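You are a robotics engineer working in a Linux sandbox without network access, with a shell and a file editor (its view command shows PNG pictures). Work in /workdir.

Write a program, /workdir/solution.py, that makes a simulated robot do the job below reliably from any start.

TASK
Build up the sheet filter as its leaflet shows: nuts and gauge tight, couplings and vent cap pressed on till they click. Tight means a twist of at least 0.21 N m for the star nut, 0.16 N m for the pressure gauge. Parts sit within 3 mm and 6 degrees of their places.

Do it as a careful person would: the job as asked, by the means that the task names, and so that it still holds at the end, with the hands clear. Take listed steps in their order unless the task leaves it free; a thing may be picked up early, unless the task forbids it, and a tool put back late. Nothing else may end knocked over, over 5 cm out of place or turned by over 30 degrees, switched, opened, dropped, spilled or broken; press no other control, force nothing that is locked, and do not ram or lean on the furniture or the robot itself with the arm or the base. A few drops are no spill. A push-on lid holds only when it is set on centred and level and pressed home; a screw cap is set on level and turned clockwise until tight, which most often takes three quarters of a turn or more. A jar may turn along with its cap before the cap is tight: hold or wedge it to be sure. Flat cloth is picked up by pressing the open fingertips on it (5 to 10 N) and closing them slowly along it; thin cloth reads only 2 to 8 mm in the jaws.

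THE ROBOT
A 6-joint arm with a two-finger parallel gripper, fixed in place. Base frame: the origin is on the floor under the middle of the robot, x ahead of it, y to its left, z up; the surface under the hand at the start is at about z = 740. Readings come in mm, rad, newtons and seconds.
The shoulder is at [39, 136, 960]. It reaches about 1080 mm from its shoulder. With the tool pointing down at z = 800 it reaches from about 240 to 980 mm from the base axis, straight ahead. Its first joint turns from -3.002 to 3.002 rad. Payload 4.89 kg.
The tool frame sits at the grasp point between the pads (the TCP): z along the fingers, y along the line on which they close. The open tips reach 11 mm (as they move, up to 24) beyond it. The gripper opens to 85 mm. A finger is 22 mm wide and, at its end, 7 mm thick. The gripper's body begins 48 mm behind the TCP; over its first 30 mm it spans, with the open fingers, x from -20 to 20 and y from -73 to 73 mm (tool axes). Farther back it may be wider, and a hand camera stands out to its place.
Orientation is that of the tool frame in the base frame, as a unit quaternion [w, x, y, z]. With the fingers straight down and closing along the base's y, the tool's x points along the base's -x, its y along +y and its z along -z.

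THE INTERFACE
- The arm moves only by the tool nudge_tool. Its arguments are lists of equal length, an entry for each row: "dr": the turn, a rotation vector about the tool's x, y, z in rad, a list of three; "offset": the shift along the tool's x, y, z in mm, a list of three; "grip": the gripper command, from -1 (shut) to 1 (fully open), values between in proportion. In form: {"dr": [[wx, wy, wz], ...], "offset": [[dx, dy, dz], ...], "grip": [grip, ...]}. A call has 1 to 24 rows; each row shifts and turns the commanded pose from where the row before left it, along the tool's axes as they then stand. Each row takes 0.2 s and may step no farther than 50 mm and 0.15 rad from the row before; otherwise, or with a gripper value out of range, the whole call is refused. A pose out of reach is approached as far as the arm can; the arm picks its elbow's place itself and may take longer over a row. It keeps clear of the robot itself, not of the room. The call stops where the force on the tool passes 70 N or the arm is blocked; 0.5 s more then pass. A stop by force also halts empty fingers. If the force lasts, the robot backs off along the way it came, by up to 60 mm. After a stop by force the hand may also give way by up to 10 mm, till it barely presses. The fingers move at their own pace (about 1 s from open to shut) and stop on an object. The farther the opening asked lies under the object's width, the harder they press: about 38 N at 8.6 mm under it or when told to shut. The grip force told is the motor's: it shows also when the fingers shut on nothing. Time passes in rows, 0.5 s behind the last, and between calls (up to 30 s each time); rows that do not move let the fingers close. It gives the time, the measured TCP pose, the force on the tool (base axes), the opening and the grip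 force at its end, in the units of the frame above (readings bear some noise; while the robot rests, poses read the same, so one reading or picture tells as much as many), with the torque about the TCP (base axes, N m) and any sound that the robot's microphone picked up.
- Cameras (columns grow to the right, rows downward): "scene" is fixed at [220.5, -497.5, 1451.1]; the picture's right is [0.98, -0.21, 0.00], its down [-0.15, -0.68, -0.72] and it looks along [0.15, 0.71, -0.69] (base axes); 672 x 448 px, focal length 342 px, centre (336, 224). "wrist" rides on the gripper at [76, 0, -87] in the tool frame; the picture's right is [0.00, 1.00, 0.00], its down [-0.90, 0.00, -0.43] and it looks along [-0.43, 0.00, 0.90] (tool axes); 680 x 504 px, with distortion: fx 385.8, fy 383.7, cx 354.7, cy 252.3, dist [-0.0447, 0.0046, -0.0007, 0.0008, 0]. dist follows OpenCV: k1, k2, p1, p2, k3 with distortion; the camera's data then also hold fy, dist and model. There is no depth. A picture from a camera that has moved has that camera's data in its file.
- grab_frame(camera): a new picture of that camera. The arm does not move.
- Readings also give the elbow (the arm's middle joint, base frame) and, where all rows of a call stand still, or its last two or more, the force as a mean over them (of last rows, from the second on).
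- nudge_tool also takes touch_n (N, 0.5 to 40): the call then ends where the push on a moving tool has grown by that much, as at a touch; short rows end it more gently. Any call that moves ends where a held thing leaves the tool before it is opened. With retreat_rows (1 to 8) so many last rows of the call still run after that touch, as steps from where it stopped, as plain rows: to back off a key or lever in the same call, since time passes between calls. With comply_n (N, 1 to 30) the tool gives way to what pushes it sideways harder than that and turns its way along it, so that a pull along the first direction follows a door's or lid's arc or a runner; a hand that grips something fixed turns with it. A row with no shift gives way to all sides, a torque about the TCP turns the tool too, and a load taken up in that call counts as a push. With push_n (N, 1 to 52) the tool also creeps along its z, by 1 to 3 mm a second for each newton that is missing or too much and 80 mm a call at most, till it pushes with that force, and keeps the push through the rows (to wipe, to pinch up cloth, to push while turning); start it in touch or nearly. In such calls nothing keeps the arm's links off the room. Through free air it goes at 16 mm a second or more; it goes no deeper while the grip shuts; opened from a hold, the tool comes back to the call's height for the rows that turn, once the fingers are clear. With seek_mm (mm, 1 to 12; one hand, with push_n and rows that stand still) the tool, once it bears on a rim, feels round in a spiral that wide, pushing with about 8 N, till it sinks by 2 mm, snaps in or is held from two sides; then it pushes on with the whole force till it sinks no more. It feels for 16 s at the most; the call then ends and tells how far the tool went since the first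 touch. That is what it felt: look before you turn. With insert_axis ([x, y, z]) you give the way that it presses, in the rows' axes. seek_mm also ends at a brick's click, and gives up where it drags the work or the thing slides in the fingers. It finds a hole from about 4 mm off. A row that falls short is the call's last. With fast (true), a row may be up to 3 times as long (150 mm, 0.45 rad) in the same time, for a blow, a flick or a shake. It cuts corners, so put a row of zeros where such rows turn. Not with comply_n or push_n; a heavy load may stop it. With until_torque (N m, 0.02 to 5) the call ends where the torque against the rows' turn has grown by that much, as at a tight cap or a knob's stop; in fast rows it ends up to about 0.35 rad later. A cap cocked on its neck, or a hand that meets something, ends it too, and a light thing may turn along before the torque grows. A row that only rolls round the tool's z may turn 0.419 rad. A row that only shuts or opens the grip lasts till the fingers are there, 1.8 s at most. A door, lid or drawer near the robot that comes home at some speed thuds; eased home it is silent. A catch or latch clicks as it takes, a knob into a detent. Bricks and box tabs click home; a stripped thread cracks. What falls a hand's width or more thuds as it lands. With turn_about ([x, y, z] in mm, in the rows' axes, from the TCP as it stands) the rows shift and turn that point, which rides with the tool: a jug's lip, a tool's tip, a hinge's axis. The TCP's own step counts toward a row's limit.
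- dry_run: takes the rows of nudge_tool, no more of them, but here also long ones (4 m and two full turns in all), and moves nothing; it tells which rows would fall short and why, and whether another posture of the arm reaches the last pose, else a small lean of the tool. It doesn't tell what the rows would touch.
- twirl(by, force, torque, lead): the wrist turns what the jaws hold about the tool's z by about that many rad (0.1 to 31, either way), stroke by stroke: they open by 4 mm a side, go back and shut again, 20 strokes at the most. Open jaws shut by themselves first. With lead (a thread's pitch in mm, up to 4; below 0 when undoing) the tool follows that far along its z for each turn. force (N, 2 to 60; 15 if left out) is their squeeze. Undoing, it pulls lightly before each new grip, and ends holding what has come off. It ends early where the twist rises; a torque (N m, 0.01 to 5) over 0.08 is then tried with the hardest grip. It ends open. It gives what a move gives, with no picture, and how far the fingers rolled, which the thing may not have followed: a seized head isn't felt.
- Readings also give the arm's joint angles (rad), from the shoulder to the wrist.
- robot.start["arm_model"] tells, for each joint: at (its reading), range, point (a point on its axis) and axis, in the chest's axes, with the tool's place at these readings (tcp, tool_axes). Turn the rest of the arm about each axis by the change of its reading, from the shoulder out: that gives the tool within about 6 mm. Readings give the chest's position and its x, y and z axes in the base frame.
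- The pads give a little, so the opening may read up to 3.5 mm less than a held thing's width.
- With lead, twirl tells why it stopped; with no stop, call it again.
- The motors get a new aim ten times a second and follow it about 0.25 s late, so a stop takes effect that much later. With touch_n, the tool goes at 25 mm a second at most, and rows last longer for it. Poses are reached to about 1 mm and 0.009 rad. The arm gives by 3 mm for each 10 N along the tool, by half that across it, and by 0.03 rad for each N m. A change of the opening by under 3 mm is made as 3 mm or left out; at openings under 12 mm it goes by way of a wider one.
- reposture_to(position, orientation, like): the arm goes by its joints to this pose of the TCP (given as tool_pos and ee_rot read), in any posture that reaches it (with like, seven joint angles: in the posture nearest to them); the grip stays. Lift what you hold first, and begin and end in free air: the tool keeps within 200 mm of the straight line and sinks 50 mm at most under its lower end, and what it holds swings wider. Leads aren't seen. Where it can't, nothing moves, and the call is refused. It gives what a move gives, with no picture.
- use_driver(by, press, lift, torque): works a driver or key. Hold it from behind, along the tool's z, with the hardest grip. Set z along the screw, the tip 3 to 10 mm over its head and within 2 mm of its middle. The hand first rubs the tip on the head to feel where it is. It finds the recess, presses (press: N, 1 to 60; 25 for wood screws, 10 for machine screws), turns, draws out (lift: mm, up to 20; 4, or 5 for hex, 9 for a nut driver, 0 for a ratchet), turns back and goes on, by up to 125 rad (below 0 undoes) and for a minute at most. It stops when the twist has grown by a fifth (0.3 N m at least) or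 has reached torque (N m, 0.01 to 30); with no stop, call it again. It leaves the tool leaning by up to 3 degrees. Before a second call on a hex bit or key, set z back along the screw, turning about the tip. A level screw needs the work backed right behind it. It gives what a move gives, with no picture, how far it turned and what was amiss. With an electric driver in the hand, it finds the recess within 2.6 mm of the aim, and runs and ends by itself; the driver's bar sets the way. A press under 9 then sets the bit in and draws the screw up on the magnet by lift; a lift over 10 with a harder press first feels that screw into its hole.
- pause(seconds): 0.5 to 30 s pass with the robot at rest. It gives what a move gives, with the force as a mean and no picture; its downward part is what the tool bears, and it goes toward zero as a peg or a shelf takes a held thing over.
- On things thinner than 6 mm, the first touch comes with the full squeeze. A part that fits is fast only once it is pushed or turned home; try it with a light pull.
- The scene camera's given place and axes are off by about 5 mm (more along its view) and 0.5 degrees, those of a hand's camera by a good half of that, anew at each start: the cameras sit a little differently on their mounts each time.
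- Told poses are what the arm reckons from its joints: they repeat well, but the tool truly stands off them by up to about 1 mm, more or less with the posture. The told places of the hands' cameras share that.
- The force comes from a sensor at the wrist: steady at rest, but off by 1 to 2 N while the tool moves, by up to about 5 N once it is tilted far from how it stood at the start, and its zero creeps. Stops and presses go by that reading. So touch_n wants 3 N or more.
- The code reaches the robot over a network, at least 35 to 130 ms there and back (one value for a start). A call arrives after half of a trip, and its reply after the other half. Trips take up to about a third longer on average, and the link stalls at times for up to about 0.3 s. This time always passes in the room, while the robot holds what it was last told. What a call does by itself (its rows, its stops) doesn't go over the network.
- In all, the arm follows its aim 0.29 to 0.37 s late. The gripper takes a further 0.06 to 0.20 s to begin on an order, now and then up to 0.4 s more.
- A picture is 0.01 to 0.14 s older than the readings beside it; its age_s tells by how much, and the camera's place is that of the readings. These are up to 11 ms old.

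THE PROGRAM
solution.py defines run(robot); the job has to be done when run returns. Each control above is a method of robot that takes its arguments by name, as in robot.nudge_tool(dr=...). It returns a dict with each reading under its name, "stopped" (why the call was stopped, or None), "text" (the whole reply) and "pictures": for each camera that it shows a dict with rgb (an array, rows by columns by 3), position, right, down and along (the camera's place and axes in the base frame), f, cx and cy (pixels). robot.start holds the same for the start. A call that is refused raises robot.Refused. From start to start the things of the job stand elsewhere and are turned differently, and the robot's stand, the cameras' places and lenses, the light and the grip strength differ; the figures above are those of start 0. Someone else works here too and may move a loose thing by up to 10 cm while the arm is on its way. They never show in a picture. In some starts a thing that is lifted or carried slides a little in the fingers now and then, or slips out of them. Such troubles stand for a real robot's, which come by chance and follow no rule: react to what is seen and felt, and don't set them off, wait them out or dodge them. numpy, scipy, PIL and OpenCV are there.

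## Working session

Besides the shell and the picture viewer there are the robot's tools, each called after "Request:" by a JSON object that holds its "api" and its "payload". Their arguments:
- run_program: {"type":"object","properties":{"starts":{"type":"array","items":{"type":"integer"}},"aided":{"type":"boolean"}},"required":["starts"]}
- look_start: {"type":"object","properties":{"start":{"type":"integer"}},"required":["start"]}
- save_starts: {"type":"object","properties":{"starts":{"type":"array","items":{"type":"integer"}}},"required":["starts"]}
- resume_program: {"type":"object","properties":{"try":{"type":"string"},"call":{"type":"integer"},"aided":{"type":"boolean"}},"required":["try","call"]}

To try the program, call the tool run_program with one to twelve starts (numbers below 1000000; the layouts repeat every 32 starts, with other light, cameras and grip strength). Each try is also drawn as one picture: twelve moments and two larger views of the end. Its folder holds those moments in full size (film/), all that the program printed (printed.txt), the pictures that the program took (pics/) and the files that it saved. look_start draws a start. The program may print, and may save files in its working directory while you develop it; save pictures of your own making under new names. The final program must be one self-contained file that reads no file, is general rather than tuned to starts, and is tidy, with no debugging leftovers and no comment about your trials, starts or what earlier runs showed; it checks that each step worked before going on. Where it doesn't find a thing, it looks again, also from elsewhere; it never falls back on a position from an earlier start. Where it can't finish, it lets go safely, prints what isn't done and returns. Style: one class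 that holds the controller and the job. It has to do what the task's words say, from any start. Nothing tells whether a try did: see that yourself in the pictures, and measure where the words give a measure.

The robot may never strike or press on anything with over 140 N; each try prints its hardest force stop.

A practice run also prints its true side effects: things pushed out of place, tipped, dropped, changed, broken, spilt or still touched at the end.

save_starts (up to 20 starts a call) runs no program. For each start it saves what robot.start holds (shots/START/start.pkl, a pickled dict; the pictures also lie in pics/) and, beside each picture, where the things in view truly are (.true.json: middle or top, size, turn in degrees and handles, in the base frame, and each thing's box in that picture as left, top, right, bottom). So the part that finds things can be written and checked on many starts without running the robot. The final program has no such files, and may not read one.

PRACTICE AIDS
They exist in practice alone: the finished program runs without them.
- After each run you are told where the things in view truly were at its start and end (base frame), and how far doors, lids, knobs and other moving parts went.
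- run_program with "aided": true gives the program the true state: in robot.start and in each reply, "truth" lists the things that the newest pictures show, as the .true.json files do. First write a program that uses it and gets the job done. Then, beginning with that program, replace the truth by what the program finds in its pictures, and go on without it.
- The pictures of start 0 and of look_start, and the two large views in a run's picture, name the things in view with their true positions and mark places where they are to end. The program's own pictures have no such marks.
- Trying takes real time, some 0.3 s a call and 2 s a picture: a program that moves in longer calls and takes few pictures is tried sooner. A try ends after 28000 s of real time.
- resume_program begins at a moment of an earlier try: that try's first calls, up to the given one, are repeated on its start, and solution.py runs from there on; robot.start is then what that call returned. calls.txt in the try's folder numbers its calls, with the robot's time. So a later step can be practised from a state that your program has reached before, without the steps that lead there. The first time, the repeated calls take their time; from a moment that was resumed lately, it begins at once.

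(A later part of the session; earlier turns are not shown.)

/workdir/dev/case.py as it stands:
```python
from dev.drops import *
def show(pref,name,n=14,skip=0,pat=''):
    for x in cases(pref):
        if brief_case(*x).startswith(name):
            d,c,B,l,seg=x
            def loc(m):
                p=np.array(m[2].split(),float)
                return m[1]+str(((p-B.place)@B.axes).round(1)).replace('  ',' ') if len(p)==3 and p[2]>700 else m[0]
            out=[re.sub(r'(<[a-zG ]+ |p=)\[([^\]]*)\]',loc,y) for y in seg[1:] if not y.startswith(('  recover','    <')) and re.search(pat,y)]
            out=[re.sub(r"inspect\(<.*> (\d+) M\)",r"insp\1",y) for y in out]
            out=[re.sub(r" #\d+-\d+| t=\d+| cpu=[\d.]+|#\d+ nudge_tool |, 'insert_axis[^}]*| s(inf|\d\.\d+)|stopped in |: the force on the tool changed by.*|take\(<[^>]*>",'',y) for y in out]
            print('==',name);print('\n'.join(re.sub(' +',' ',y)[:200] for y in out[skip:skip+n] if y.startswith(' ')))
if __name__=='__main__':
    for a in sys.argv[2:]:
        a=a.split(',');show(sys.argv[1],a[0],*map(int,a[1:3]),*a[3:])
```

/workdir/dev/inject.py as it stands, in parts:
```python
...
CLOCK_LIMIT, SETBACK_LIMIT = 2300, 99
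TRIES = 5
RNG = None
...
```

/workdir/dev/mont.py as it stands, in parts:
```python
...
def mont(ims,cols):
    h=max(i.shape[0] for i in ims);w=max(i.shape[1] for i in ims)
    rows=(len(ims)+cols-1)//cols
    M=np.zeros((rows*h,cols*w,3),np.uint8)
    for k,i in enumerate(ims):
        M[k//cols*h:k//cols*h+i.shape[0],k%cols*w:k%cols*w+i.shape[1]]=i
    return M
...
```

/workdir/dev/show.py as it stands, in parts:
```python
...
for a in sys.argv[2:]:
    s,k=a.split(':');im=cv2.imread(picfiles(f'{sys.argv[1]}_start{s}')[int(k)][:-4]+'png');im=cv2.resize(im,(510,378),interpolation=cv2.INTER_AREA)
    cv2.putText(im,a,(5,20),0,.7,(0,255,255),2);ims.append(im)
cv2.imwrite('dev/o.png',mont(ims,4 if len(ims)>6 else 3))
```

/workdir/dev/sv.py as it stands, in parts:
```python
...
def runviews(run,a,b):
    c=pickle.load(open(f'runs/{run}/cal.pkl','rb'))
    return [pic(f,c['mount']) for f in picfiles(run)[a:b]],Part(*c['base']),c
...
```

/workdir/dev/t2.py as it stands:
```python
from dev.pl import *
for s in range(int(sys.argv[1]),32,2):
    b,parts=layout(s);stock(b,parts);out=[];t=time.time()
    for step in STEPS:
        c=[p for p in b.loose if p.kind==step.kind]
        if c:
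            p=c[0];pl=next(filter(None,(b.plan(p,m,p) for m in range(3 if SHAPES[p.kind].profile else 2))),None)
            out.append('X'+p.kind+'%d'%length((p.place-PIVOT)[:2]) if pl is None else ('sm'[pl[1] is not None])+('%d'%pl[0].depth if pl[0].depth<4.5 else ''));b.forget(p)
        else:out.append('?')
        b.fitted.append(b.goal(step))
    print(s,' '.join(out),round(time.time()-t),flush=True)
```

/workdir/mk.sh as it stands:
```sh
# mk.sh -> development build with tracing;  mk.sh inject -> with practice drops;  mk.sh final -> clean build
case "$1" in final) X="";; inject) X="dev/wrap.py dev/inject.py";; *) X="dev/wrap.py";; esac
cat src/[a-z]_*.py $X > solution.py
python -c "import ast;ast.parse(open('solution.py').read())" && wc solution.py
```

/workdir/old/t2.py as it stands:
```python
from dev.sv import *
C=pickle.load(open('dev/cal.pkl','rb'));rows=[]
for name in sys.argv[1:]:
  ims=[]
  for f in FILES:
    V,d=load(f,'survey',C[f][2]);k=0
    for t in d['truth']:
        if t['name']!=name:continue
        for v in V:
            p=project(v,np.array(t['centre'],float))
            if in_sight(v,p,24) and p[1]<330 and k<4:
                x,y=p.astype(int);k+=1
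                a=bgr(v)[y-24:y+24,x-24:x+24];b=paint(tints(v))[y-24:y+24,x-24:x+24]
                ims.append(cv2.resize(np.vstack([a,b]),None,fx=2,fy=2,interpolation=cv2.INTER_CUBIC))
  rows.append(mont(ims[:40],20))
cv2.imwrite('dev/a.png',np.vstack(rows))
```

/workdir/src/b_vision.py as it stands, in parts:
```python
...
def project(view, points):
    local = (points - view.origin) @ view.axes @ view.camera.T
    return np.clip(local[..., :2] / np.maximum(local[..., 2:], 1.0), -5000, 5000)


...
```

```bash
cd /workdir && export OMP_NUM_THREADS=1 OPENBLAS_NUM_THREADS=1 && sed -i 's/,flush=True//' dev/t2.py; (timeout 500 python -m dev.t2 0 > dev/ef0.txt &  timeout 500 python -m dev.t2 1 > dev/ef1.txt; wait); cat dev/ef0.txt dev/ef1.txt | sort -n
```

```text
0 s ? s s s ? s s m s s m s ? ? m 13
1 s ? s s s ? s s s s s m s ? ? m 8
2 s ? s s s ? s s ? ? ? ? s s ? m 20
3 s ? s s s ? s Xcover981 ? ? s m s s ? m 9
4 s ? s m s ? s s ? ? m3 s m s ? m 9
5 s ? s s s ? s s s s s s s s ? m4 9
6 s ? s s s ? s s s s m s s s ? m 11
7 s ? s s s ? s m s ? s m s s ? m 18
8 s ? s s s ? s s s s s s s ? ? m 12
9 s ? s s s ? s s s s s s s s ? m 9
10 s ? s s s ? s s s ? s s s s ? m 6
11 s ? s s s ? s Xcover1046 s ? s s s m ? m 13
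12 s ? s s s ? s s m s s s s s ? m 10
13 s ? s s s ? s s s ? s ? s ? ? m 15
14 s ? s s s ? s s s s s ? m ? ? m 9
15 s ? s s s ? s s s s s s s s ? m 5
16 s ? s s s ? s m s s s s s s ? m 8
17 s ? s s s ? s s ? ? s ? s s ? m 5
18 s ? s s s ? s s s s s s s s ? m 7
19 s ? s s s ? s s s s s m m s ? m 14
20 s ? s s s ? s s s s s s s s ? m 14
21 s ? s s s ? s m s ? s s m s ? m 12
22 s ? s s s ? s Xcover1043 s s s m s s ? m 15
23 s ? s s s ? s s s s s s s ? ? m 6
24 s ? s s s ? s s m s s s s s ? m 10
25 s ? s s m ? m2 s s ? m s s s ? m 10
26 s ? s s s ? s Xcover1036 s s s m s s ? m 9
27 s ? s s s ? s s ? ? m s s ? ? m 5
28 s ? s s s ? s Xcover1004 s s s s s s ? m 6
29 s ? s m s ? m s m ? s4 s s s ? m 13
30 s ? s s s ? s s s s s s s s ? m 7
31 s ? s s s ? s s s s m m s s ? m 7
```

```bash
cd /workdir && sed -i 's/^TRIES = 5/TRIES = 7/' dev/inject.py && sed -i "s/(\\\\d+) M\\\\)/(\\\\d+) M[^)]*\\\\)/" dev/ef.py dev/case.py && grep -n ' M\[' dev/ef.py dev/case.py | cut -c1-160; sh mk.sh inject
```

```text
dev/ef.py:6:            m=re.match(r'  inspect\(<([a-z ]+) \[.*> (\d+) M[^)]*\) #\S+ pic(\d+)-(\d+) .*-> (.*)',l)
dev/case.py:10:            out=[re.sub(r"inspect\(<.*> (\d+) M[^)]*\)",r"insp\1",y) for y in out]
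 1441 10094 79692 solution.py
```

Request:
{"api": "run_program", "payload": {"starts": [1,4,9,10,13,15,17,18,25], "aided": true}}

```text
start 1: the program ran to its end; ended at 2306 s after 1043 calls; force stops 0; side effects: none; picture: runs/030_start1/film.png
truly, at the start (base frame, mm): filter sheet middle [344.0, 542.0, 754.0], turned -48.0 degrees; filter plate middle [595.0, 215.0, 746.0], turned 176.0 degrees; filter sheet middle [405.0, 597.0, 754.0], turned -48.0 degrees; filter plate middle [694.0, 291.0, 746.0], turned -46.0 degrees; filter sheet middle [466.0, 652.0, 754.0], turned -48.0 degrees; filter plate middle [797.0, 351.0, 746.0], turned -40.0 degrees; filter sheet middle [527.0, 706.0, 754.0], turned -48.0 degrees; pressure cover middle [866.0, 421.0, 752.0], turned -43.0 degrees; thrust collar middle [860.0, 236.0, 744.0], turned -143.0 degrees; thrust collar middle [700.0, 559.0, 744.0], turned 56.0 degrees; star nut middle [819.0, 160.0, 750.0], turned -71.0 degrees; star nut middle [939.0, 317.0, 750.0], turned -39.0 degrees; pressure gauge middle [345.0, 724.0, 755.0], turned 126.0 degrees; hose coupling middle [466.0, 435.0, 750.0], turned 2.0 degrees
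truly, at the end (base frame, mm): filter sheet middle [633.0, 492.0, 828.0], turned 135.0 degrees; filter plate middle [633.0, 492.0, 820.0], turned 135.0 degrees; filter sheet middle [633.0, 492.0, 812.0], turned -45.0 degrees; filter plate middle [633.0, 492.0, 804.0], turned -45.0 degrees; filter sheet middle [633.0, 492.0, 796.0], turned -45.0 degrees; filter plate middle [633.0, 492.0, 788.0], turned 135.0 degrees; filter sheet middle [632.0, 492.0, 780.0], turned 135.0 degrees; pressure cover middle [729.0, 511.0, 752.0], turned -45.0 degrees; thrust collar middle [669.0, 455.0, 834.0], turned 32.0 degrees; pressure gauge middle [345.0, 724.0, 755.0], turned 126.0 degrees; filter leaflet middle [811.0, 704.0, 873.0], turned -46.0 degrees; must cup middle [942.0, 191.0, 761.0], turned -44.0 degrees; mash bag middle [898.0, 93.0, 766.0], turned -45.0 degrees; sheet rest middle [436.0, 624.0, 746.0], turned -48.0 degrees
EXC Abort('limit t=2305.4 fitted=10')
fitted 10

start 4: the program ran to its end; ended at 2307 s after 1091 calls; force stops 1, the hardest at 74 N; side effects: none; picture: runs/030_start4/film.png
truly, at the start (base frame, mm): filter sheet middle [513.0, 442.0, 754.0], turned -45.0 degrees; filter plate middle [880.0, 241.0, 746.0], turned -139.0 degrees; filter sheet middle [571.0, 500.0, 754.0], turned -45.0 degrees; filter plate middle [551.0, 226.0, 746.0], turned -104.0 degrees; filter sheet middle [629.0, 558.0, 754.0], turned -45.0 degrees; filter plate middle [806.0, 9.0, 746.0], turned -171.0 degrees; filter sheet middle [687.0, 616.0, 754.0], turned -45.0 degrees; pressure cover middle [846.0, 418.0, 752.0], turned -23.0 degrees; star nut middle [1067.0, 284.0, 750.0], turned -99.0 degrees; star nut middle [888.0, 82.0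, 750.0], turned -139.0 degrees; pressure gauge middle [696.0, 728.0, 755.0], turned -149.0 degrees; hose coupling middle [410.0, 512.0, 750.0], turned 157.0 degrees; hose coupling middle [511.0, 599.0, 750.0], turned 150.0 degrees; vent cap middle [313.0, 501.0, 749.0], turned -176.0 degrees
truly, at the end (base frame, mm): filter plate middle [739.0, 386.0, 788.0], turned 135.0 degrees; filter sheet middle [740.0, 385.0, 812.0], turned 135.0 degrees; filter plate middle [740.0, 385.0, 804.0], turned -45.0 degrees; filter plate middle [738.0, 385.0, 820.0], turned 135.0 degrees; pressure cover middle [738.0, 385.0, 838.0], turned -45.0 degrees; thrust collar middle [775.0, 349.0, 844.0], turned 32.0 degrees; star nut middle [1011.0, 299.0, 753.0], turned -67.0 degrees; star nut middle [888.0, 82.0, 750.0], turned -139.0 degrees; filter leaflet middle [950.0, 570.0, 873.0], turned -46.0 degrees; must cup middle [1047.0, 85.0, 761.0], turned -45.0 degrees; sheet rest middle [600.0, 529.0, 746.0], turned -45.0 degrees; mash bag middle [1005.0, -14.0, 766.0], turned -45.0 degrees
EXC Abort('limit t=2306.9 fitted=10')
fitted 10

start 9: the program ran to its end; ended at 1729 s after 836 calls; force stops 0; side effects: none; picture: runs/030_start9/film.png
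truly, at the start (base frame, mm): filter sheet middle [350.0, 399.0, 754.0], turned -49.0 degrees; filter plate middle [662.0, 395.0, 746.0], turned -40.0 degrees; filter sheet middle [412.0, 453.0, 754.0], turned -49.0 degrees; filter plate middle [705.0, -92.0, 746.0], turned -47.0 degrees; filter sheet middle [474.0, 506.0, 754.0], turned -49.0 degrees; filter plate middle [466.0, 34.0, 746.0], turned 54.0 degrees; filter sheet middle [536.0, 560.0, 754.0], turned -49.0 degrees; pressure cover middle [791.0, 265.0, 752.0], turned -14.0 degrees; thrust collar middle [937.0, 225.0, 744.0], turned 94.0 degrees; thrust collar middle [809.0, 24.0, 744.0], turned -129.0 degrees; star nut middle [649.0, 77.0, 750.0], turned -4.0 degrees; star nut middle [859.0, 109.0, 750.0], turned 121.0 degrees; pressure gauge middle [427.0, 200.0, 755.0], turned 117.0 degrees; hose coupling middle [357.0, 268.0, 750.0], turned 124.0 degrees; hose coupling middle [479.0, 739.0, 750.0], turned 178.0 degrees; vent cap middle [404.0, 699.0, 749.0], turned -53.0 degrees
truly, at the end (base frame, mm): filter sheet middle [598.0, 315.0, 780.0], turned 135.0 degrees; filter plate middle [597.0, 315.0, 788.0], turned 135.0 degrees; filter sheet middle [598.0, 315.0, 796.0], turned -45.0 degrees; filter plate middle [598.0, 315.0, 804.0], turned -45.0 degrees; filter sheet middle [597.0, 315.0, 812.0], turned 135.0 degrees; filter plate middle [598.0, 314.0, 820.0], turned 135.0 degrees; filter sheet middle [598.0, 314.0, 828.0], turned -45.0 degrees; pressure cover middle [598.0, 314.0, 842.0], turned -45.0 degrees; thrust collar middle [635.0, 278.0, 848.0], turned -119.0 degrees; star nut middle [561.0, 351.0, 870.0], turned 15.0 degrees; star nut middle [634.0, 278.0, 870.0], turned 15.0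 degrees; pressure gauge middle [545.0, 262.0, 789.0], turned 87.0 degrees; hose coupling middle [503.0, 305.0, 792.0], turned -64.0 degrees; hose coupling middle [588.0, 220.0, 792.0], turned -117.0 degrees; vent cap middle [598.0, 314.0, 853.0], turned -49.0 degrees; sheet rest middle [443.0, 479.0, 746.0], turned -49.0 degrees
fitted 16

start 10: the program ran to its end; ended at 2302 s after 1109 calls; force stops 0; side effects: bp front tipped; sf gauge on the floor; bp front was pushed out of place; bp cup was pushed out of place; picture: runs/030_start10/film.png
truly, at the start (base frame, mm): filter sheet middle [399.0, 488.0, 754.0], turned -36.0 degrees; filter plate middle [469.0, 303.0, 746.0], turned -151.0 degrees; filter sheet middle [447.0, 554.0, 754.0], turned -36.0 degrees; filter plate middle [670.0, 80.0, 746.0], turned -96.0 degrees; filter sheet middle [496.0, 620.0, 754.0], turned -36.0 degrees; filter plate middle [715.0, 251.0, 746.0], turned 26.0 degrees; filter sheet middle [544.0, 686.0, 754.0], turned -36.0 degrees; pressure cover middle [713.0, 516.0, 752.0], turned 137.0 degrees; thrust collar middle [602.0, 216.0, 744.0], turned -52.0 degrees; star nut middle [832.0, 216.0, 750.0], turned -118.0 degrees; star nut middle [857.0, 384.0, 750.0], turned 84.0 degrees; pressure gauge middle [354.0, 425.0, 755.0], turned -3.0 degrees; hose coupling middle [288.0, 586.0, 750.0], turned -32.0 degrees; hose coupling middle [360.0, 631.0, 750.0], turned -134.0 degrees; vent cap middle [511.0, 470.0, 749.0], turned -40.0 degrees
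truly, at the end (base frame, mm): filter plate middle [632.0, 421.0, 788.0], turned 135.0 degrees; filter sheet middle [633.0, 420.0, 812.0], turned 135.0 degrees; filter plate middle [632.0, 422.0, 804.0], turned -45.0 degrees; filter plate middle [633.0, 421.0, 820.0], turned -45.0 degrees; filter sheet middle [633.0, 422.0, 828.0], turned -45.0 degrees; pressure cover middle [633.0, 422.0, 842.0], turned -45.0 degrees; star nut middle [596.0, 458.0, 870.0], turned 15.0 degrees; hose coupling middle [288.0, 586.0, 750.0], turned -32.0 degrees; hose coupling middle [360.0, 631.0, 750.0], turned -134.0 degrees; vent cap middle [633.0, 422.0, 853.0], turned -132.0 degrees; filter leaflet middle [830.0, 618.0, 873.0], turned -45.0 degrees; sheet rest middle [472.0, 587.0, 746.0], turned -36.0 degrees; must cup middle [863.0, 142.0, 761.0], turned -45.0 degrees
EXC Abort('limit t=2301.5 fitted=14')
fitted 14

start 13: the program ran to its end; ended at 2304 s after 1059 calls; force stops 0; side effects: none; picture: runs/030_start13/film.png
truly, at the start (base frame, mm): filter sheet middle [228.0, 469.0, 754.0], turned -59.0 degrees; filter plate middle [465.0, 178.0, 746.0], turned 121.0 degrees; filter sheet middle [299.0, 512.0, 754.0], turned -59.0 degrees; filter plate middle [974.0, 309.0, 746.0], turned 59.0 degrees; filter sheet middle [369.0, 554.0, 754.0], turned -59.0 degrees; filter plate middle [552.0, 56.0, 746.0], turned -136.0 degrees; filter sheet middle [439.0, 597.0, 754.0], turned -59.0 degrees; pressure cover middle [820.0, 294.0, 752.0], turned -137.0 degrees; thrust collar middle [554.0, 195.0, 744.0], turned 10.0 degrees; star nut middle [656.0, 294.0, 750.0], turned -107.0 degrees; pressure gauge middle [116.0, 609.0, 755.0], turned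 -161.0 degrees; hose coupling middle [612.0, 558.0, 750.0], turned 78.0 degrees; sheet rest middle [334.0, 533.0, 746.0], turned -59.0 degrees
truly, at the end (base frame, mm): filter sheet middle [563.0, 421.0, 796.0], turned 135.0 degrees; filter plate middle [563.0, 420.0, 788.0], turned 134.0 degrees; filter sheet middle [562.0, 421.0, 780.0], turned 135.0 degrees; filter plate middle [563.0, 421.0, 804.0], turned 135.0 degrees; filter sheet middle [563.0, 420.0, 828.0], turned 134.0 degrees; filter plate middle [563.0, 420.0, 820.0], turned 134.0 degrees; filter sheet middle [562.0, 421.0, 812.0], turned -45.0 degrees; pressure cover middle [562.0, 421.0, 842.0], turned -45.0 degrees; star nut middle [126.0, -140.0, 56.0], turned -70.0 degrees; pressure gauge middle [407.0, 418.0, 756.0], turned 137.0 degrees; sheet rest middle [334.0, 533.0, 746.0], turned -59.0 degrees; filter leaflet middle [759.0, 618.0, 873.0], turned -45.0 degrees
EXC Abort('limit t=2303.9 fitted=12')
fitted 12

start 15: the program ran to its end; ended at 2307 s after 1114 calls; force stops 0; side effects: none; picture: runs/030_start15/film.png
truly, at the start (base frame, mm): filter sheet middle [310.0, 364.0, 754.0], turned -51.0 degrees; filter plate middle [456.0, 110.0, 746.0], turned 172.0 degrees; filter sheet middle [374.0, 416.0, 754.0], turned -51.0 degrees; filter plate middle [662.0, 36.0, 746.0], turned -129.0 degrees; filter sheet middle [437.0, 468.0, 754.0], turned -51.0 degrees; filter plate middle [988.0, 153.0, 746.0], turned 1.0 degrees; filter sheet middle [501.0, 521.0, 754.0], turned -51.0 degrees; pressure cover middle [791.0, 222.0, 752.0], turned 0.0 degrees; thrust collar middle [541.0, 171.0, 744.0], turned 110.0 degrees; thrust collar middle [743.0,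 3.0, 744.0], turned 50.0 degrees; star nut middle [686.0, 407.0, 750.0], turned -95.0 degrees; star nut middle [670.0, 148.0, 750.0], turned 145.0 degrees; pressure gauge middle [415.0, 288.0, 755.0], turned -38.0 degrees; hose coupling middle [357.0, 548.0, 750.0], turned -82.0 degrees; hose coupling middle [505.0, 607.0, 750.0], turned 138.0 degrees; vent cap middle [262.0, 323.0, 749.0], turned 3.0 degrees
truly, at the end (base frame, mm): filter sheet middle [507.0, 69.0, 742.0], turned -72.0 degrees; filter plate middle [598.0, 315.0, 788.0], turned 135.0 degrees; filter sheet middle [596.0, 315.0, 812.0], turned 135.0 degrees; filter plate middle [580.0, 281.0, 791.0], turned 135.0 degrees; filter sheet middle [598.0, 315.0, 780.0], turned -45.0 degrees; filter plate middle [597.0, 315.0, 804.0], turned -46.0 degrees; filter sheet middle [597.0, 315.0, 796.0], turned -46.0 degrees; pressure cover middle [597.0, 315.0, 826.0], turned -45.0 degrees; thrust collar middle [627.0, 265.0, 832.0], turned 86.0 degrees; thrust collar middle [634.0, 278.0, 841.0], turned 24.0 degrees; star nut middle [686.0, 407.0, 750.0], turned -95.0 degrees; star nut middle [655.0, 117.0, 750.0], turned 126.0 degrees; pressure gauge middle [415.0, 288.0, 755.0], turned -38.0 degrees; hose coupling middle [357.0, 548.0, 750.0], turned -82.0 degrees; hose coupling middle [505.0, 607.0, 750.0], turned 138.0 degrees; vent cap middle [262.0, 323.0, 749.0], turned 3.0 degrees
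EXC Abort('limit t=2307.0 fitted=9')
fitted 9

start 17: the program ran to its end; ended at 2344 s after 1108 calls; force stops 0; side effects: none; picture: runs/030_start17/film.png
truly, at the start (base frame, mm): filter sheet middle [323.0, 509.0, 754.0], turned -64.0 degrees; filter plate middle [498.0, 296.0, 746.0], turned -72.0 degrees; filter sheet middle [397.0, 545.0, 754.0], turned -64.0 degrees; filter plate middle [776.0, 277.0, 746.0], turned 108.0 degrees; filter sheet middle [471.0, 581.0, 754.0], turned -64.0 degrees; filter plate middle [771.0, 102.0, 746.0], turned 41.0 degrees; filter sheet middle [544.0, 617.0, 754.0], turned -64.0 degrees; pressure cover middle [818.0, 405.0, 752.0], turned -57.0 degrees; star nut middle [706.0, 173.0, 750.0], turned 59.0 degrees; pressure gauge middle [712.0, 486.0, 755.0], turned -160.0 degrees; hose coupling middle [439.0, 403.0, 750.0], turned 38.0 degrees; vent cap middle [412.0, 741.0, 749.0], turned 58.0 degrees; sheet rest middle [434.0, 563.0, 746.0], turned -64.0 degrees
truly, at the end (base frame, mm): filter sheet middle [633.0, 421.0, 812.0], turned 135.0 degrees; filter plate middle [633.0, 421.0, 788.0], turned 135.0 degrees; filter sheet middle [633.0, 421.0, 816.0], turned 135.0 degrees; filter plate middle [633.0, 421.0, 804.0], turned -46.0 degrees; filter sheet middle [632.0, 421.0, 796.0], turned -45.0 degrees; filter plate middle [633.0, 226.0, 766.0], turned -55.0 degrees; filter sheet middle [633.0, 421.0, 780.0], turned -45.0 degrees; pressure cover middle [725.0, 475.0, 753.0], turned -21.0 degrees; thrust collar middle [1009.0, 250.0, 744.0], turned -173.0 degrees; thrust collar middle [913.0, 338.0, 744.0], turned 137.0 degrees; star nut middle [993.0, 324.0, 750.0], turned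 0.0 degrees; star nut middle [706.0, 173.0, 750.0], turned 59.0 degrees; pressure gauge middle [725.0, 527.0, 758.0], turned 165.0 degrees; hose coupling middle [434.0, 409.0, 750.0], turned 126.0 degrees; filter leaflet middle [830.0, 618.0, 873.0], turned -45.0 degrees; sheet rest middle [434.0, 563.0, 746.0], turned -64.0 degrees
EXC Abort('limit t=2343.5 fitted=7')
fitted 7

start 18: the program ran to its end; ended at 2305 s after 1025 calls; force stops 0; side effects: none; picture: runs/030_start18/film.png
truly, at the start (base frame, mm): filter sheet middle [306.0, 318.0, 754.0], turned -50.0 degrees; filter plate middle [627.0, 21.0, 746.0], turned 169.0 degrees; filter sheet middle [368.0, 371.0, 754.0], turned -50.0 degrees; filter plate middle [452.0, 112.0, 746.0], turned 78.0 degrees; filter sheet middle [431.0, 424.0, 754.0], turned -50.0 degrees; filter plate middle [736.0, 115.0, 746.0], turned 107.0 degrees; filter sheet middle [494.0, 476.0, 754.0], turned -50.0 degrees; pressure cover middle [845.0, 248.0, 752.0], turned -42.0 degrees; thrust collar middle [720.0, 321.0, 744.0], turned 25.0 degrees; thrust collar middle [842.0, 27.0, 744.0], turned -144.0 degrees; star nut middle [936.0, 79.0, 750.0], turned -71.0 degrees; star nut middle [846.0, 140.0, 750.0], turned -163.0 degrees; pressure gauge middle [511.0, 578.0, 755.0], turned 33.0 degrees; hose coupling middle [448.0, 610.0, 750.0], turned -100.0 degrees; hose coupling middle [364.0, 518.0, 750.0], turned 55.0 degrees; vent cap middle [391.0, 591.0, 749.0], turned 97.0 degrees
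truly, at the end (base frame, mm): filter plate middle [598.0, 315.0, 788.0], turned 135.0 degrees; filter sheet middle [598.0, 315.0, 796.0], turned 135.0 degrees; filter plate middle [598.0, 315.0, 804.0], turned -45.0 degrees; filter sheet middle [598.0, 316.0, 780.0], turned -45.0 degrees; filter plate middle [598.0, 314.0, 820.0], turned -45.0 degrees; pressure cover middle [598.0, 315.0, 842.0], turned -45.0 degrees; star nut middle [821.0, 303.0, 750.0], turned 159.0 degrees; hose coupling middle [448.0, 610.0, 750.0], turned -100.0 degrees; hose coupling middle [364.0, 518.0, 750.0], turned 55.0 degrees; vent cap middle [744.0, 164.0, 748.0], turned -119.0 degrees; must cup middle [905.0, 14.0, 761.0], turned -45.0 degrees; mash bag middle [863.0, -84.0, 766.0], turned -45.0 degrees; silver-hooped basket half middle [1000.0, -82.0, 776.0], turned 135.0 degrees; black-hooped basket half middle [1076.0, -6.0, 776.0], turned -45.0 degrees; filter leaflet middle [799.0, 511.0, 873.0], turned -47.0 degrees; mash bag middle [955.0, -176.0, 766.0], turned -45.0 degrees
EXC Abort('limit t=2304.7 fitted=13')
fitted 13

start 25: the program ran to its end; ended at 2311 s after 1108 calls; force stops 0; side effects: none; picture: runs/030_start25/film.png
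truly, at the start (base frame, mm): filter sheet middle [371.0, 371.0, 754.0], turned -45.0 degrees; filter plate middle [458.0, 101.0, 746.0], turned -49.0 degrees; filter sheet middle [429.0, 429.0, 754.0], turned -45.0 degrees; filter plate middle [744.0, 215.0, 746.0], turned -114.0 degrees; filter sheet middle [487.0, 487.0, 754.0], turned -45.0 degrees; filter plate middle [463.0, 252.0, 746.0], turned 138.0 degrees; filter sheet middle [545.0, 545.0, 754.0], turned -45.0 degrees; pressure cover middle [759.0, -48.0, 752.0], turned -128.0 degrees; thrust collar middle [724.0, 359.0, 744.0], turned 62.0 degrees; star nut middle [949.0, 281.0, 750.0], turned 176.0 degrees; star nut middle [924.0, 163.0, 750.0], turned 120.0 degrees; pressure gauge middle [347.0, 302.0, 755.0], turned 39.0 degrees; hose coupling middle [259.0, 550.0, 750.0], turned 168.0 degrees; hose coupling middle [377.0, 578.0, 750.0], turned 146.0 degrees; vent cap middle [314.0, 525.0, 749.0], turned -171.0 degrees; sheet rest middle [458.0, 458.0, 746.0], turned -45.0 degrees
truly, at the end (base frame, mm): filter plate middle [599.0, 314.0, 820.0], turned -45.0 degrees; pressure cover middle [598.0, 314.0, 842.0], turned -45.0 degrees; star nut middle [634.0, 278.0, 870.0], turned 75.0 degrees; hose coupling middle [636.0, -28.0, 762.0], turned 95.0 degrees; mash bag middle [863.0, -84.0, 766.0], turned -45.0 degrees; must cup middle [905.0, 14.0, 761.0], turned -45.0 degrees; mash bag middle [955.0, -176.0, 766.0], turned -45.0 degrees; silver-hooped basket half middle [1000.0, -82.0, 776.0], turned 135.0 degrees
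EXC Abort('limit t=2310.8 fitted=14')
fitted 14
```

```bash
cd /workdir; export OMP_NUM_THREADS=1 OPENBLAS_NUM_THREADS=1 && python -m dev.drops 030 | awk '{ if ($0 !~ / ok / || length($(NF-2))>9) print }'; python -m dev.drops 030 | wc -l
```

```text
start1 p37 sheet [-22  29 162] -> [-73  68   9] tilt15 yaw20 l..iiTDiTO ok 135s
start1 p52 red plate [ 18 -10 168] -> [130 -99   6] tilt0 yaw80 l....iititiPiTO ok 158s
start1 p75 sheet [-16 -56 162] -> [ -17 -118    7] tilt11 yaw0 liiP..iiP..iiPiPiTDiTO ok 302s
start1 p126 cover [ 10  18 169] -> [ 17 134  12] tilt155 yaw26 l.....SSSSSS FAILED 672s
start1 p300 nut [ 52   0 175] -> [491  -4  14] tilt90 yaw-55 l.iititiPiiPiitlixiti cut
start10 p43 sheet [  0   0 164] -> [-22  82  11] tilt161 yaw3 liiPiTDiTO ok 135s
start10 p93 cover [ -2  21 169] -> [-1 61 18] tilt12 yaw-0 liiPiiTDiTO ok 149s
start10 p121 collar [-52   0 170] -> [-31 172   9] tilt90 yaw19 l.iiPiiTDiTO ok 174s
start10 p158 gauge [  0 -73  96] -> [-451  143 -722] tilt92 yaw-37 l.....SS....iit....i.S.i...iit....i.SS.iiP.. FAILED 894s
start13 p46 sheet [-16 -39 162] -> ? l.....SiPiTDiTO ok 287s
start13 p120 blue plate [ 74 -78 123] -> [ 115 -126    6] tilt0 yaw26 iititiPiTO ok 145s
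start13 p165 nut [ 86  18 172] -> [191  25  14] tilt90 yaw-54 liiPititiP.iiTDiTO ok 241s
start13 p188 nut [-52   0 175] -> ? l.i...i.SSSSSS FAILED 776s
start13 p0 gauge [-61 -88  98] -> [-448 -183   15] tilt0 yaw64  cut
start15 p51 red plate [ 18 -35 166] -> [ 11 -36  51] tilt90 yaw-0 l..i.t.....SSSSS FAILED 707s
start15 p207 sheet [-35 -76 124] -> [ -56 -110   17] tilt37 yaw-7 iiPiTDiT!DliT!DiT!iT!D FAILED 309s
start15 p265 collar [ 52   0 170] -> [ 54 -15  92] tilt0 yaw-50 l.i..i..SiTO ok 236s
start17 p52 sheet [  0   0 164] -> [-24  63   9] tilt172 yaw14 liiPiiPiiPiPiTDiTO ok 321s
start17 p80 sheet [-40 -67 127] -> [ -61 -113   22] tilt20 yaw34 .....SiTDiTO ok 225s
start17 p123 blue plate [ 19  -8 168] -> [ 137 -139   26] tilt90 yaw-10 l.....SSSSSS FAILED 695s
start17 p292 cover [ 17  13 169] -> [ 27 103  13] tilt179 yaw24 l.....SSSS cut
start18 p66 sheet [-30 -29 162] -> [-72 -48  32] tilt32 yaw-8 l.....SiTDiTO ok 238s
start18 p141 collar [ 52   0 170] -> [231 -69   9] tilt90 yaw-23 l.iiPi....SiTO ok 278s
start18 p204 nut [ 93   9 171] -> [214 -41  10] tilt0 yaw-51 liititiPiit.i.iixix.iix FAILED 301s
start18 p249 gauge [-21 -72  98] -> [-135  -58   16] tilt64 yaw38 l...iiTDiTO ok 116s
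start18 p266 vent cap [-107   15  179] -> [-222   89    9] tilt180 yaw-37 ..iiTDiTDiTDiTDiTDiTDiTDiTDiTD cut
start25 p54 sheet [-10  23 163] -> ? liiPiPiTDiT!iTO ok 214s
start25 p106 sheet [  0   0 164] -> [-17  73   6] tilt171 yaw0 liiPiiTDiTO ok 143s
start25 p121 cover [ 21  -8 169] -> [ 184 -160   12] tilt0 yaw-52 l.....SiTO ok 229s
start25 p175 collar [-49  19 170] -> [ 52   0 108] tilt0 yaw68 li...i.SiTDiTO ok 254s
start25 p220 nut [ 52   0 175] -> [68 94 10] tilt180 yaw-42 liiTDiTDiT!iTO ok 173s
start25 p248 gauge [-34 -96  93] -> [ -71 -162   16] tilt64 yaw-43 l.iit.iiTDiTO ok 136s
start25 p276 blue coupling [ 60 -74 100] -> ? .....SiTD cut
start4 p47 sheet [-10  23 164] -> [-31  66  15] tilt1 yaw1 l...iiTDiTO ok 119s
start4 p64 red plate [  0   0 169] -> [ 15 -54  42] tilt159 yaw4 l.iiPiTDiTO ok 138s
start4 p93 sheet [  0   0 164] -> [-14  38  33] tilt70 yaw0 l.....SSSSSS FAILED 665s
start4 p240 cover [  0   0 169] -> [ -1 151  12] tilt0 yaw-2 l.iiPiTDiTO ok 127s
start4 p255 collar [ 59 -21 170] -> [130  98   9] tilt90 yaw-89 li.iiTDiT!DlitiT!DliTDiTO ok 275s
start4 p286 collar [-53   0 170] -> [-19 -12 104] tilt0 yaw-32 l.iixiixiiP.iiPi...i.SiTO ok 423s
start4 p349 nut [ 75  12 176] -> [253 132  13] tilt56 yaw-22 l.iiti cut
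start9 p59 red plate [  0   0 168] -> [ 11 -53  42] tilt163 yaw1 l.iiPiiTDiTO ok 158s
start9 p150 gauge [  0 -74  96] -> [ -15 -181   15] tilt180 yaw-14 liiTDiTDiTO ok 153s
start9 p176 blue coupling [-124  -77   66] -> [-127  -41   10] tilt90 yaw86 iiTDiTDiTDiTDiTO ok 272s
111
```

```bash
cd /workdir && export OMP_NUM_THREADS=1 && python -m dev.case 030 "start1 p52,16,5" "start13 p120,12,1" "start13 p165,18,1" "start18 p204,16,1" "start18 p266,14,0,insp|G " | cut -c1-170
```

```text
== start1 p52
 insp250 pic58-60 -> 
 insp250 pic60-62 -> 
 insp250 pic62-64 -> <red plate [131.2 -99.9 -0. ] z[ 0 0 100] yaw35> 
 insp120 pic64-66 -> <red plate [131.1 -99.2 -0. ] z[ 0 0 100] yaw-145> 
 {'touch_n': 6} p=[131.2 -98.8 29.4] F=[ 0. 0.6 -0.2] w=65.0 gf=0.1 
 {'touch_n': 3.5} p=[131.4 -98.9 29.3] F=[0. 0.1 0.1] w=65.0 gf=0.1 row 3
 <G [131.1 -99.2 29.8] z[ 0 0 -100] o65 d3.3 p0 sq1>) RAISED the jaws did not close on the red plate w=42.9 gf=0.0 F=[-0.8, 0.2, 4.2]
 insp120 pic66-68 -> <red plate [132. -99. -0.] z[ 0 0 100] yaw-145> 
 {'touch_n': 6} p=[131.8 -99.7 29.6] F=[-0.1 0.3 -0.1] w=65.0 gf=0.0 
 {'touch_n': 3.5} p=[131.9 -99.7 29.1] F=[0.1 0.6 0.7] w=65.0 gf=0.2 row 3
 <G [132. -99. 29.8] z[ 0 0 -100] o65 d3.3 p0 sq1>) RAISED the jaws did not close on the red plate w=42.9 gf=0.3 F=[-1.0, 0.5, 3.7]
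 insp120 pic68-70 -> <red plate [131.9 -99. -0. ] z[ 0 0 100] yaw-145> 
 {'touch_n': 4} p=[ 81.1 -148.7 27.2] F=[0.5 0.9 0. ] w=0.0 gf=26.0 
 {'touch_n': 15} p=[ 125.1 -123.1 27.2] F=[-0.2 0.4 -0.6] w=0.0 gf=25.9 
== start13 p120
 insp120 pic120-122 -> <blue plate [ 115.3 -126.8 0. ] z[ 0 0 100] yaw-19> 
 insp120 pic122-124 -> <blue plate [ 115. -126.5 0. ] z[ 0 0 100] yaw-19> 
 {'touch_n': 6} p=[ 115.1 -125.8 29.7] F=[-0.5 -0.3 -0.8] w=65.1 gf=0.0 
 {'touch_n': 3.5} p=[ 115. -125.8 29.5] F=[-0.2 -0.6 -0.7] w=65.1 gf=0.1 row 3
 <G [ 115. -126.5 29.8] z[ 0 0 -100] o65 d3.3 p0 sq1>) RAISED the jaws did not close on the blue plate w=43.3 gf=0.0 F=[-1.0, 0.2, 4.8]
 insp120 pic124-126 -> <blue plate [ 114.1 -125.1 0. ] z[ 0 0 100] yaw-19> 
 {'touch_n': 6} p=[ 114.2 -125.5 30.2] F=[ 0.1 -0.5 -0.2] w=65.1 gf=0.1 
 {'touch_n': 3.5} p=[ 114.3 -125.4 29.4] F=[-0.7 -0.5 -0.3] w=65.1 gf=0.0 row 3
 <G [ 114.1 -125.1 29.8] z[ 0 0 -100] o65 d3.3 p0 sq1>) RAISED the jaws did not close on the blue plate w=43.3 gf=0.0 F=[-1.3, 0.3, 4.2]
== start13 p165
 is_laid(nut) pic165-167 -> False 
 insp120 pic167-169 -> <nut [ 99.6 -77.8 15.9] z[-64 77 0] yaw-140> 
 insp120 pic169-171 -> <nut [ 30.9 -40.5 15.9] z[ 64 -77 0] yaw40> 
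 {'touch_n': 4} p=[ 15.7 -53.1 49.5] F=[-0.1 2.2 -1.5] w=0.0 gf=42.5 
 {'touch_n': 15} p=[102.6 -53.4 49.6] F=[-0.7 2.6 -1.6] w=0.0 gf=42.8 
 shove(<nut [ 30.9 -40.5 15.9] z[ 64 -77 0] yaw40>) pic171-171 -> 
 insp120 pic171-173 -> <nut [ 74.6 -76.7 15.9] z[ 64 -77 0] yaw40> 
 {'touch_n': 6} p=[103.6 -79.4 34. ] F=[0.8 0.2 1.4] w=41.7 gf=0.1 
 <G [103.6 -79.3 34. ] z[-41 49 -77] o42 d4.6 p-50 sq0>) RAISED the jaws did not close on the nut w=19.9 gf=2.5 F=[-1.4, -4.3, 5.1]
 insp120 pic173-175 -> <nut [ 79.6 -74.8 15.9] z[ 64 -77 0] yaw40> 
 {'touch_n': 6} p=[111.9 -77.8 30. ] F=[0.6 0.5 0.5] w=41.7 gf=0.1 
 <G [111.5 -77.5 30.1] z[-37 44 -82] o42 d5.9 p-55 sq0>) RAISED the jaws did not close on the nut w=19.5 gf=0.3 F=[1.1, 0.2, 1.2]
 insp120 pic175-177 -> <nut [ 80.3 -74.5 15.9] z[ 64 -77 0] yaw40> 
 {'touch_n': 4} p=[ 61.5 -51.5 40.1] F=[-0.6 -0.1 -0.6] w=0.0 gf=49.3 row 7
 {'touch_n': 15} p=[ 68. -51.9 42.6] F=[3. 1.5 0.4] w=0.0 gf=49.1 row 4
== start18 p204
 is_laid(nut) pic204-206 -> False 
 insp120 pic206-208 -> <nut [ 80. -71.1 15.9] z[ 64 -77 0] yaw40> 
 insp120 pic208-210 -> <nut [ 80.3 -72.2 15.9] z[ 64 -77 0] yaw40> 
 {'touch_n': 6} p=[108. -74.9 31.3] F=[-0.5 0.7 -2.4] w=41.5 gf=0.1 
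 <G [108.2 -74.7 31.7] z[-37 44 -82] o42 d6.8 p55 sq0>) RAISED the jaws did not close on the nut w=19.5 gf=0.1 F=[-0.9, 1.3, -2.9]
 insp120 pic210-212 -> <nut [ 80.3 -73.4 15.9] z[ 64 -77 0] yaw40> 
 {'touch_n': 6} p=[107.9 -76.1 31.2] F=[-0.2 1.1 -3. ] w=41.5 gf=0.0 
 <G [108.2 -75.8 31.7] z[-37 44 -82] o42 d6.8 p55 sq0>) RAISED the jaws did not close on the nut w=19.5 gf=0.2 F=[0.6, -0.2, -1.1]
 insp120 pic212-214 -> <nut [ 46.2 -42.9 15.9] z[-64 77 0] yaw-140> 
 {'touch_n': 4} p=[ 10.7 -54.2 50. ] F=[ 0.5 0.4 -1. ] w=0.0 gf=30.4 
 {'touch_n': 15} p=[126.3 -54.7 49.9] F=[ 0.3 0.7 -2.3] w=0.0 gf=30.4 
 {'touch_n': 15} p=[131. -54.8 50.3] F=[ 1.2 0.4 -3. ] w=0.0 gf=29.8 
 shove(<nut [ 46.2 -42.9 15.9] z[-64 77 0] yaw-140>) pic214-214 -> 
== start18 p266
 insp120 pic266-268 -> 
 insp250 pic268-270 -> 
 insp250 pic270-272 -> <vent cap [-221.1 90.5 18. ] z[ 0 0 -100] yaw150> 
 insp120 pic272-274 -> <vent cap [-221.4 90. 18. ] z[ 0 0 -100] yaw150> 
 <G [-225. 103.4 27. ] z[-32 -56 -77] o29 d7.3 p-140 sq0>) pic274-274 -> w=15.5
 insp120 pic274-276 -> <vent cap [-102.1 101.7 7.9] z[-87 50 0] yaw-120> 
 <G [-126.6 95.2 27.6] z[ 50 -29 -82] o29 d4.7 p55 sq0>) pic276-276 -> w=14.8
 insp120 pic276-278 -> <vent cap [-72.9 100.6 18. ] z[ 0 0 -100] yaw150> 
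 <G [-63. 110.4 27. ] z[-64 0 -77] o29 d7.3 p-140 sq0>) pic278-278 -> w=16.0
 insp120 pic278-280 -> <vent cap [-34.7 98.2 7.9] z[-50 87 0] yaw-150> 
 <G [-59.3 104.8 27.6] z[ 29 -50 -82] o29 d4.7 p55 sq0>) pic280-280 -> w=14.8
 insp120 pic280-282 -> <vent cap [32.6 99.5 18. ] z[ 0 0 -100] yaw150> 
 <G [ 21.4 104.7 27.6] z[ 20 -54 -82] o29 d7.4 p145 sq0>) pic282-282 -> w=15.5
 insp120 pic282-284 -> <vent cap [168.8 1.3 7.9] z[-34 -94 0] yaw-20> 
```

```bash
cd /workdir && export OMP_NUM_THREADS=1 && cat > dev/crop.py <<'EOF'
from dev.sv import *
# python -m dev.crop RUN start:pic:x,y,z:half ...
ims=[]
for a in sys.argv[2:]:
    s,ks,loc,h=a.split(':');h=int(h)
    for k in map(int,ks.split(',')):
        V,B,c=runviews(f'{sys.argv[1]}_start{s}',k,k+1);v=V[0];p=project(v,B.place+B.axes@np.array(loc.split(','),float)).astype(int)
        im=cv2.copyMakeBorder(bgr(v),400,400,400,400,0);p=np.clip(p+400,h,[1080-h,904+400-h])
        im=cv2.resize(im[p[1]-h:p[1]+h,p[0]-h:p[0]+h],(330,330),interpolation=cv2.INTER_CUBIC);cv2.putText(im,f'{s}:{k}',(5,20),0,.7,(0,255,255),2);ims.append(im)
cv2.imwrite('dev/o.png',mont(ims,6 if len(ims)>8 else 4))
EOF
python -m dev.crop 030 18:272,274,275,278,279,282:-100,100,8:300 >/dev/null; python -m dev.crop 030 18:272:-221,90,9:30 18:274,275:-108,108,8:30 18:278,279:-37,106,8:30 18:208:80,-72,15:70 1:128,130,132,134,136,137:17,134,12:110 15:53,55,57,59,61,63:11,-36,51:120  17:127,128,129,130,131,132:137,-139,26:120 4:97,99,101,102,103,104:-14,38,33:120
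```

```text
(no output)
```

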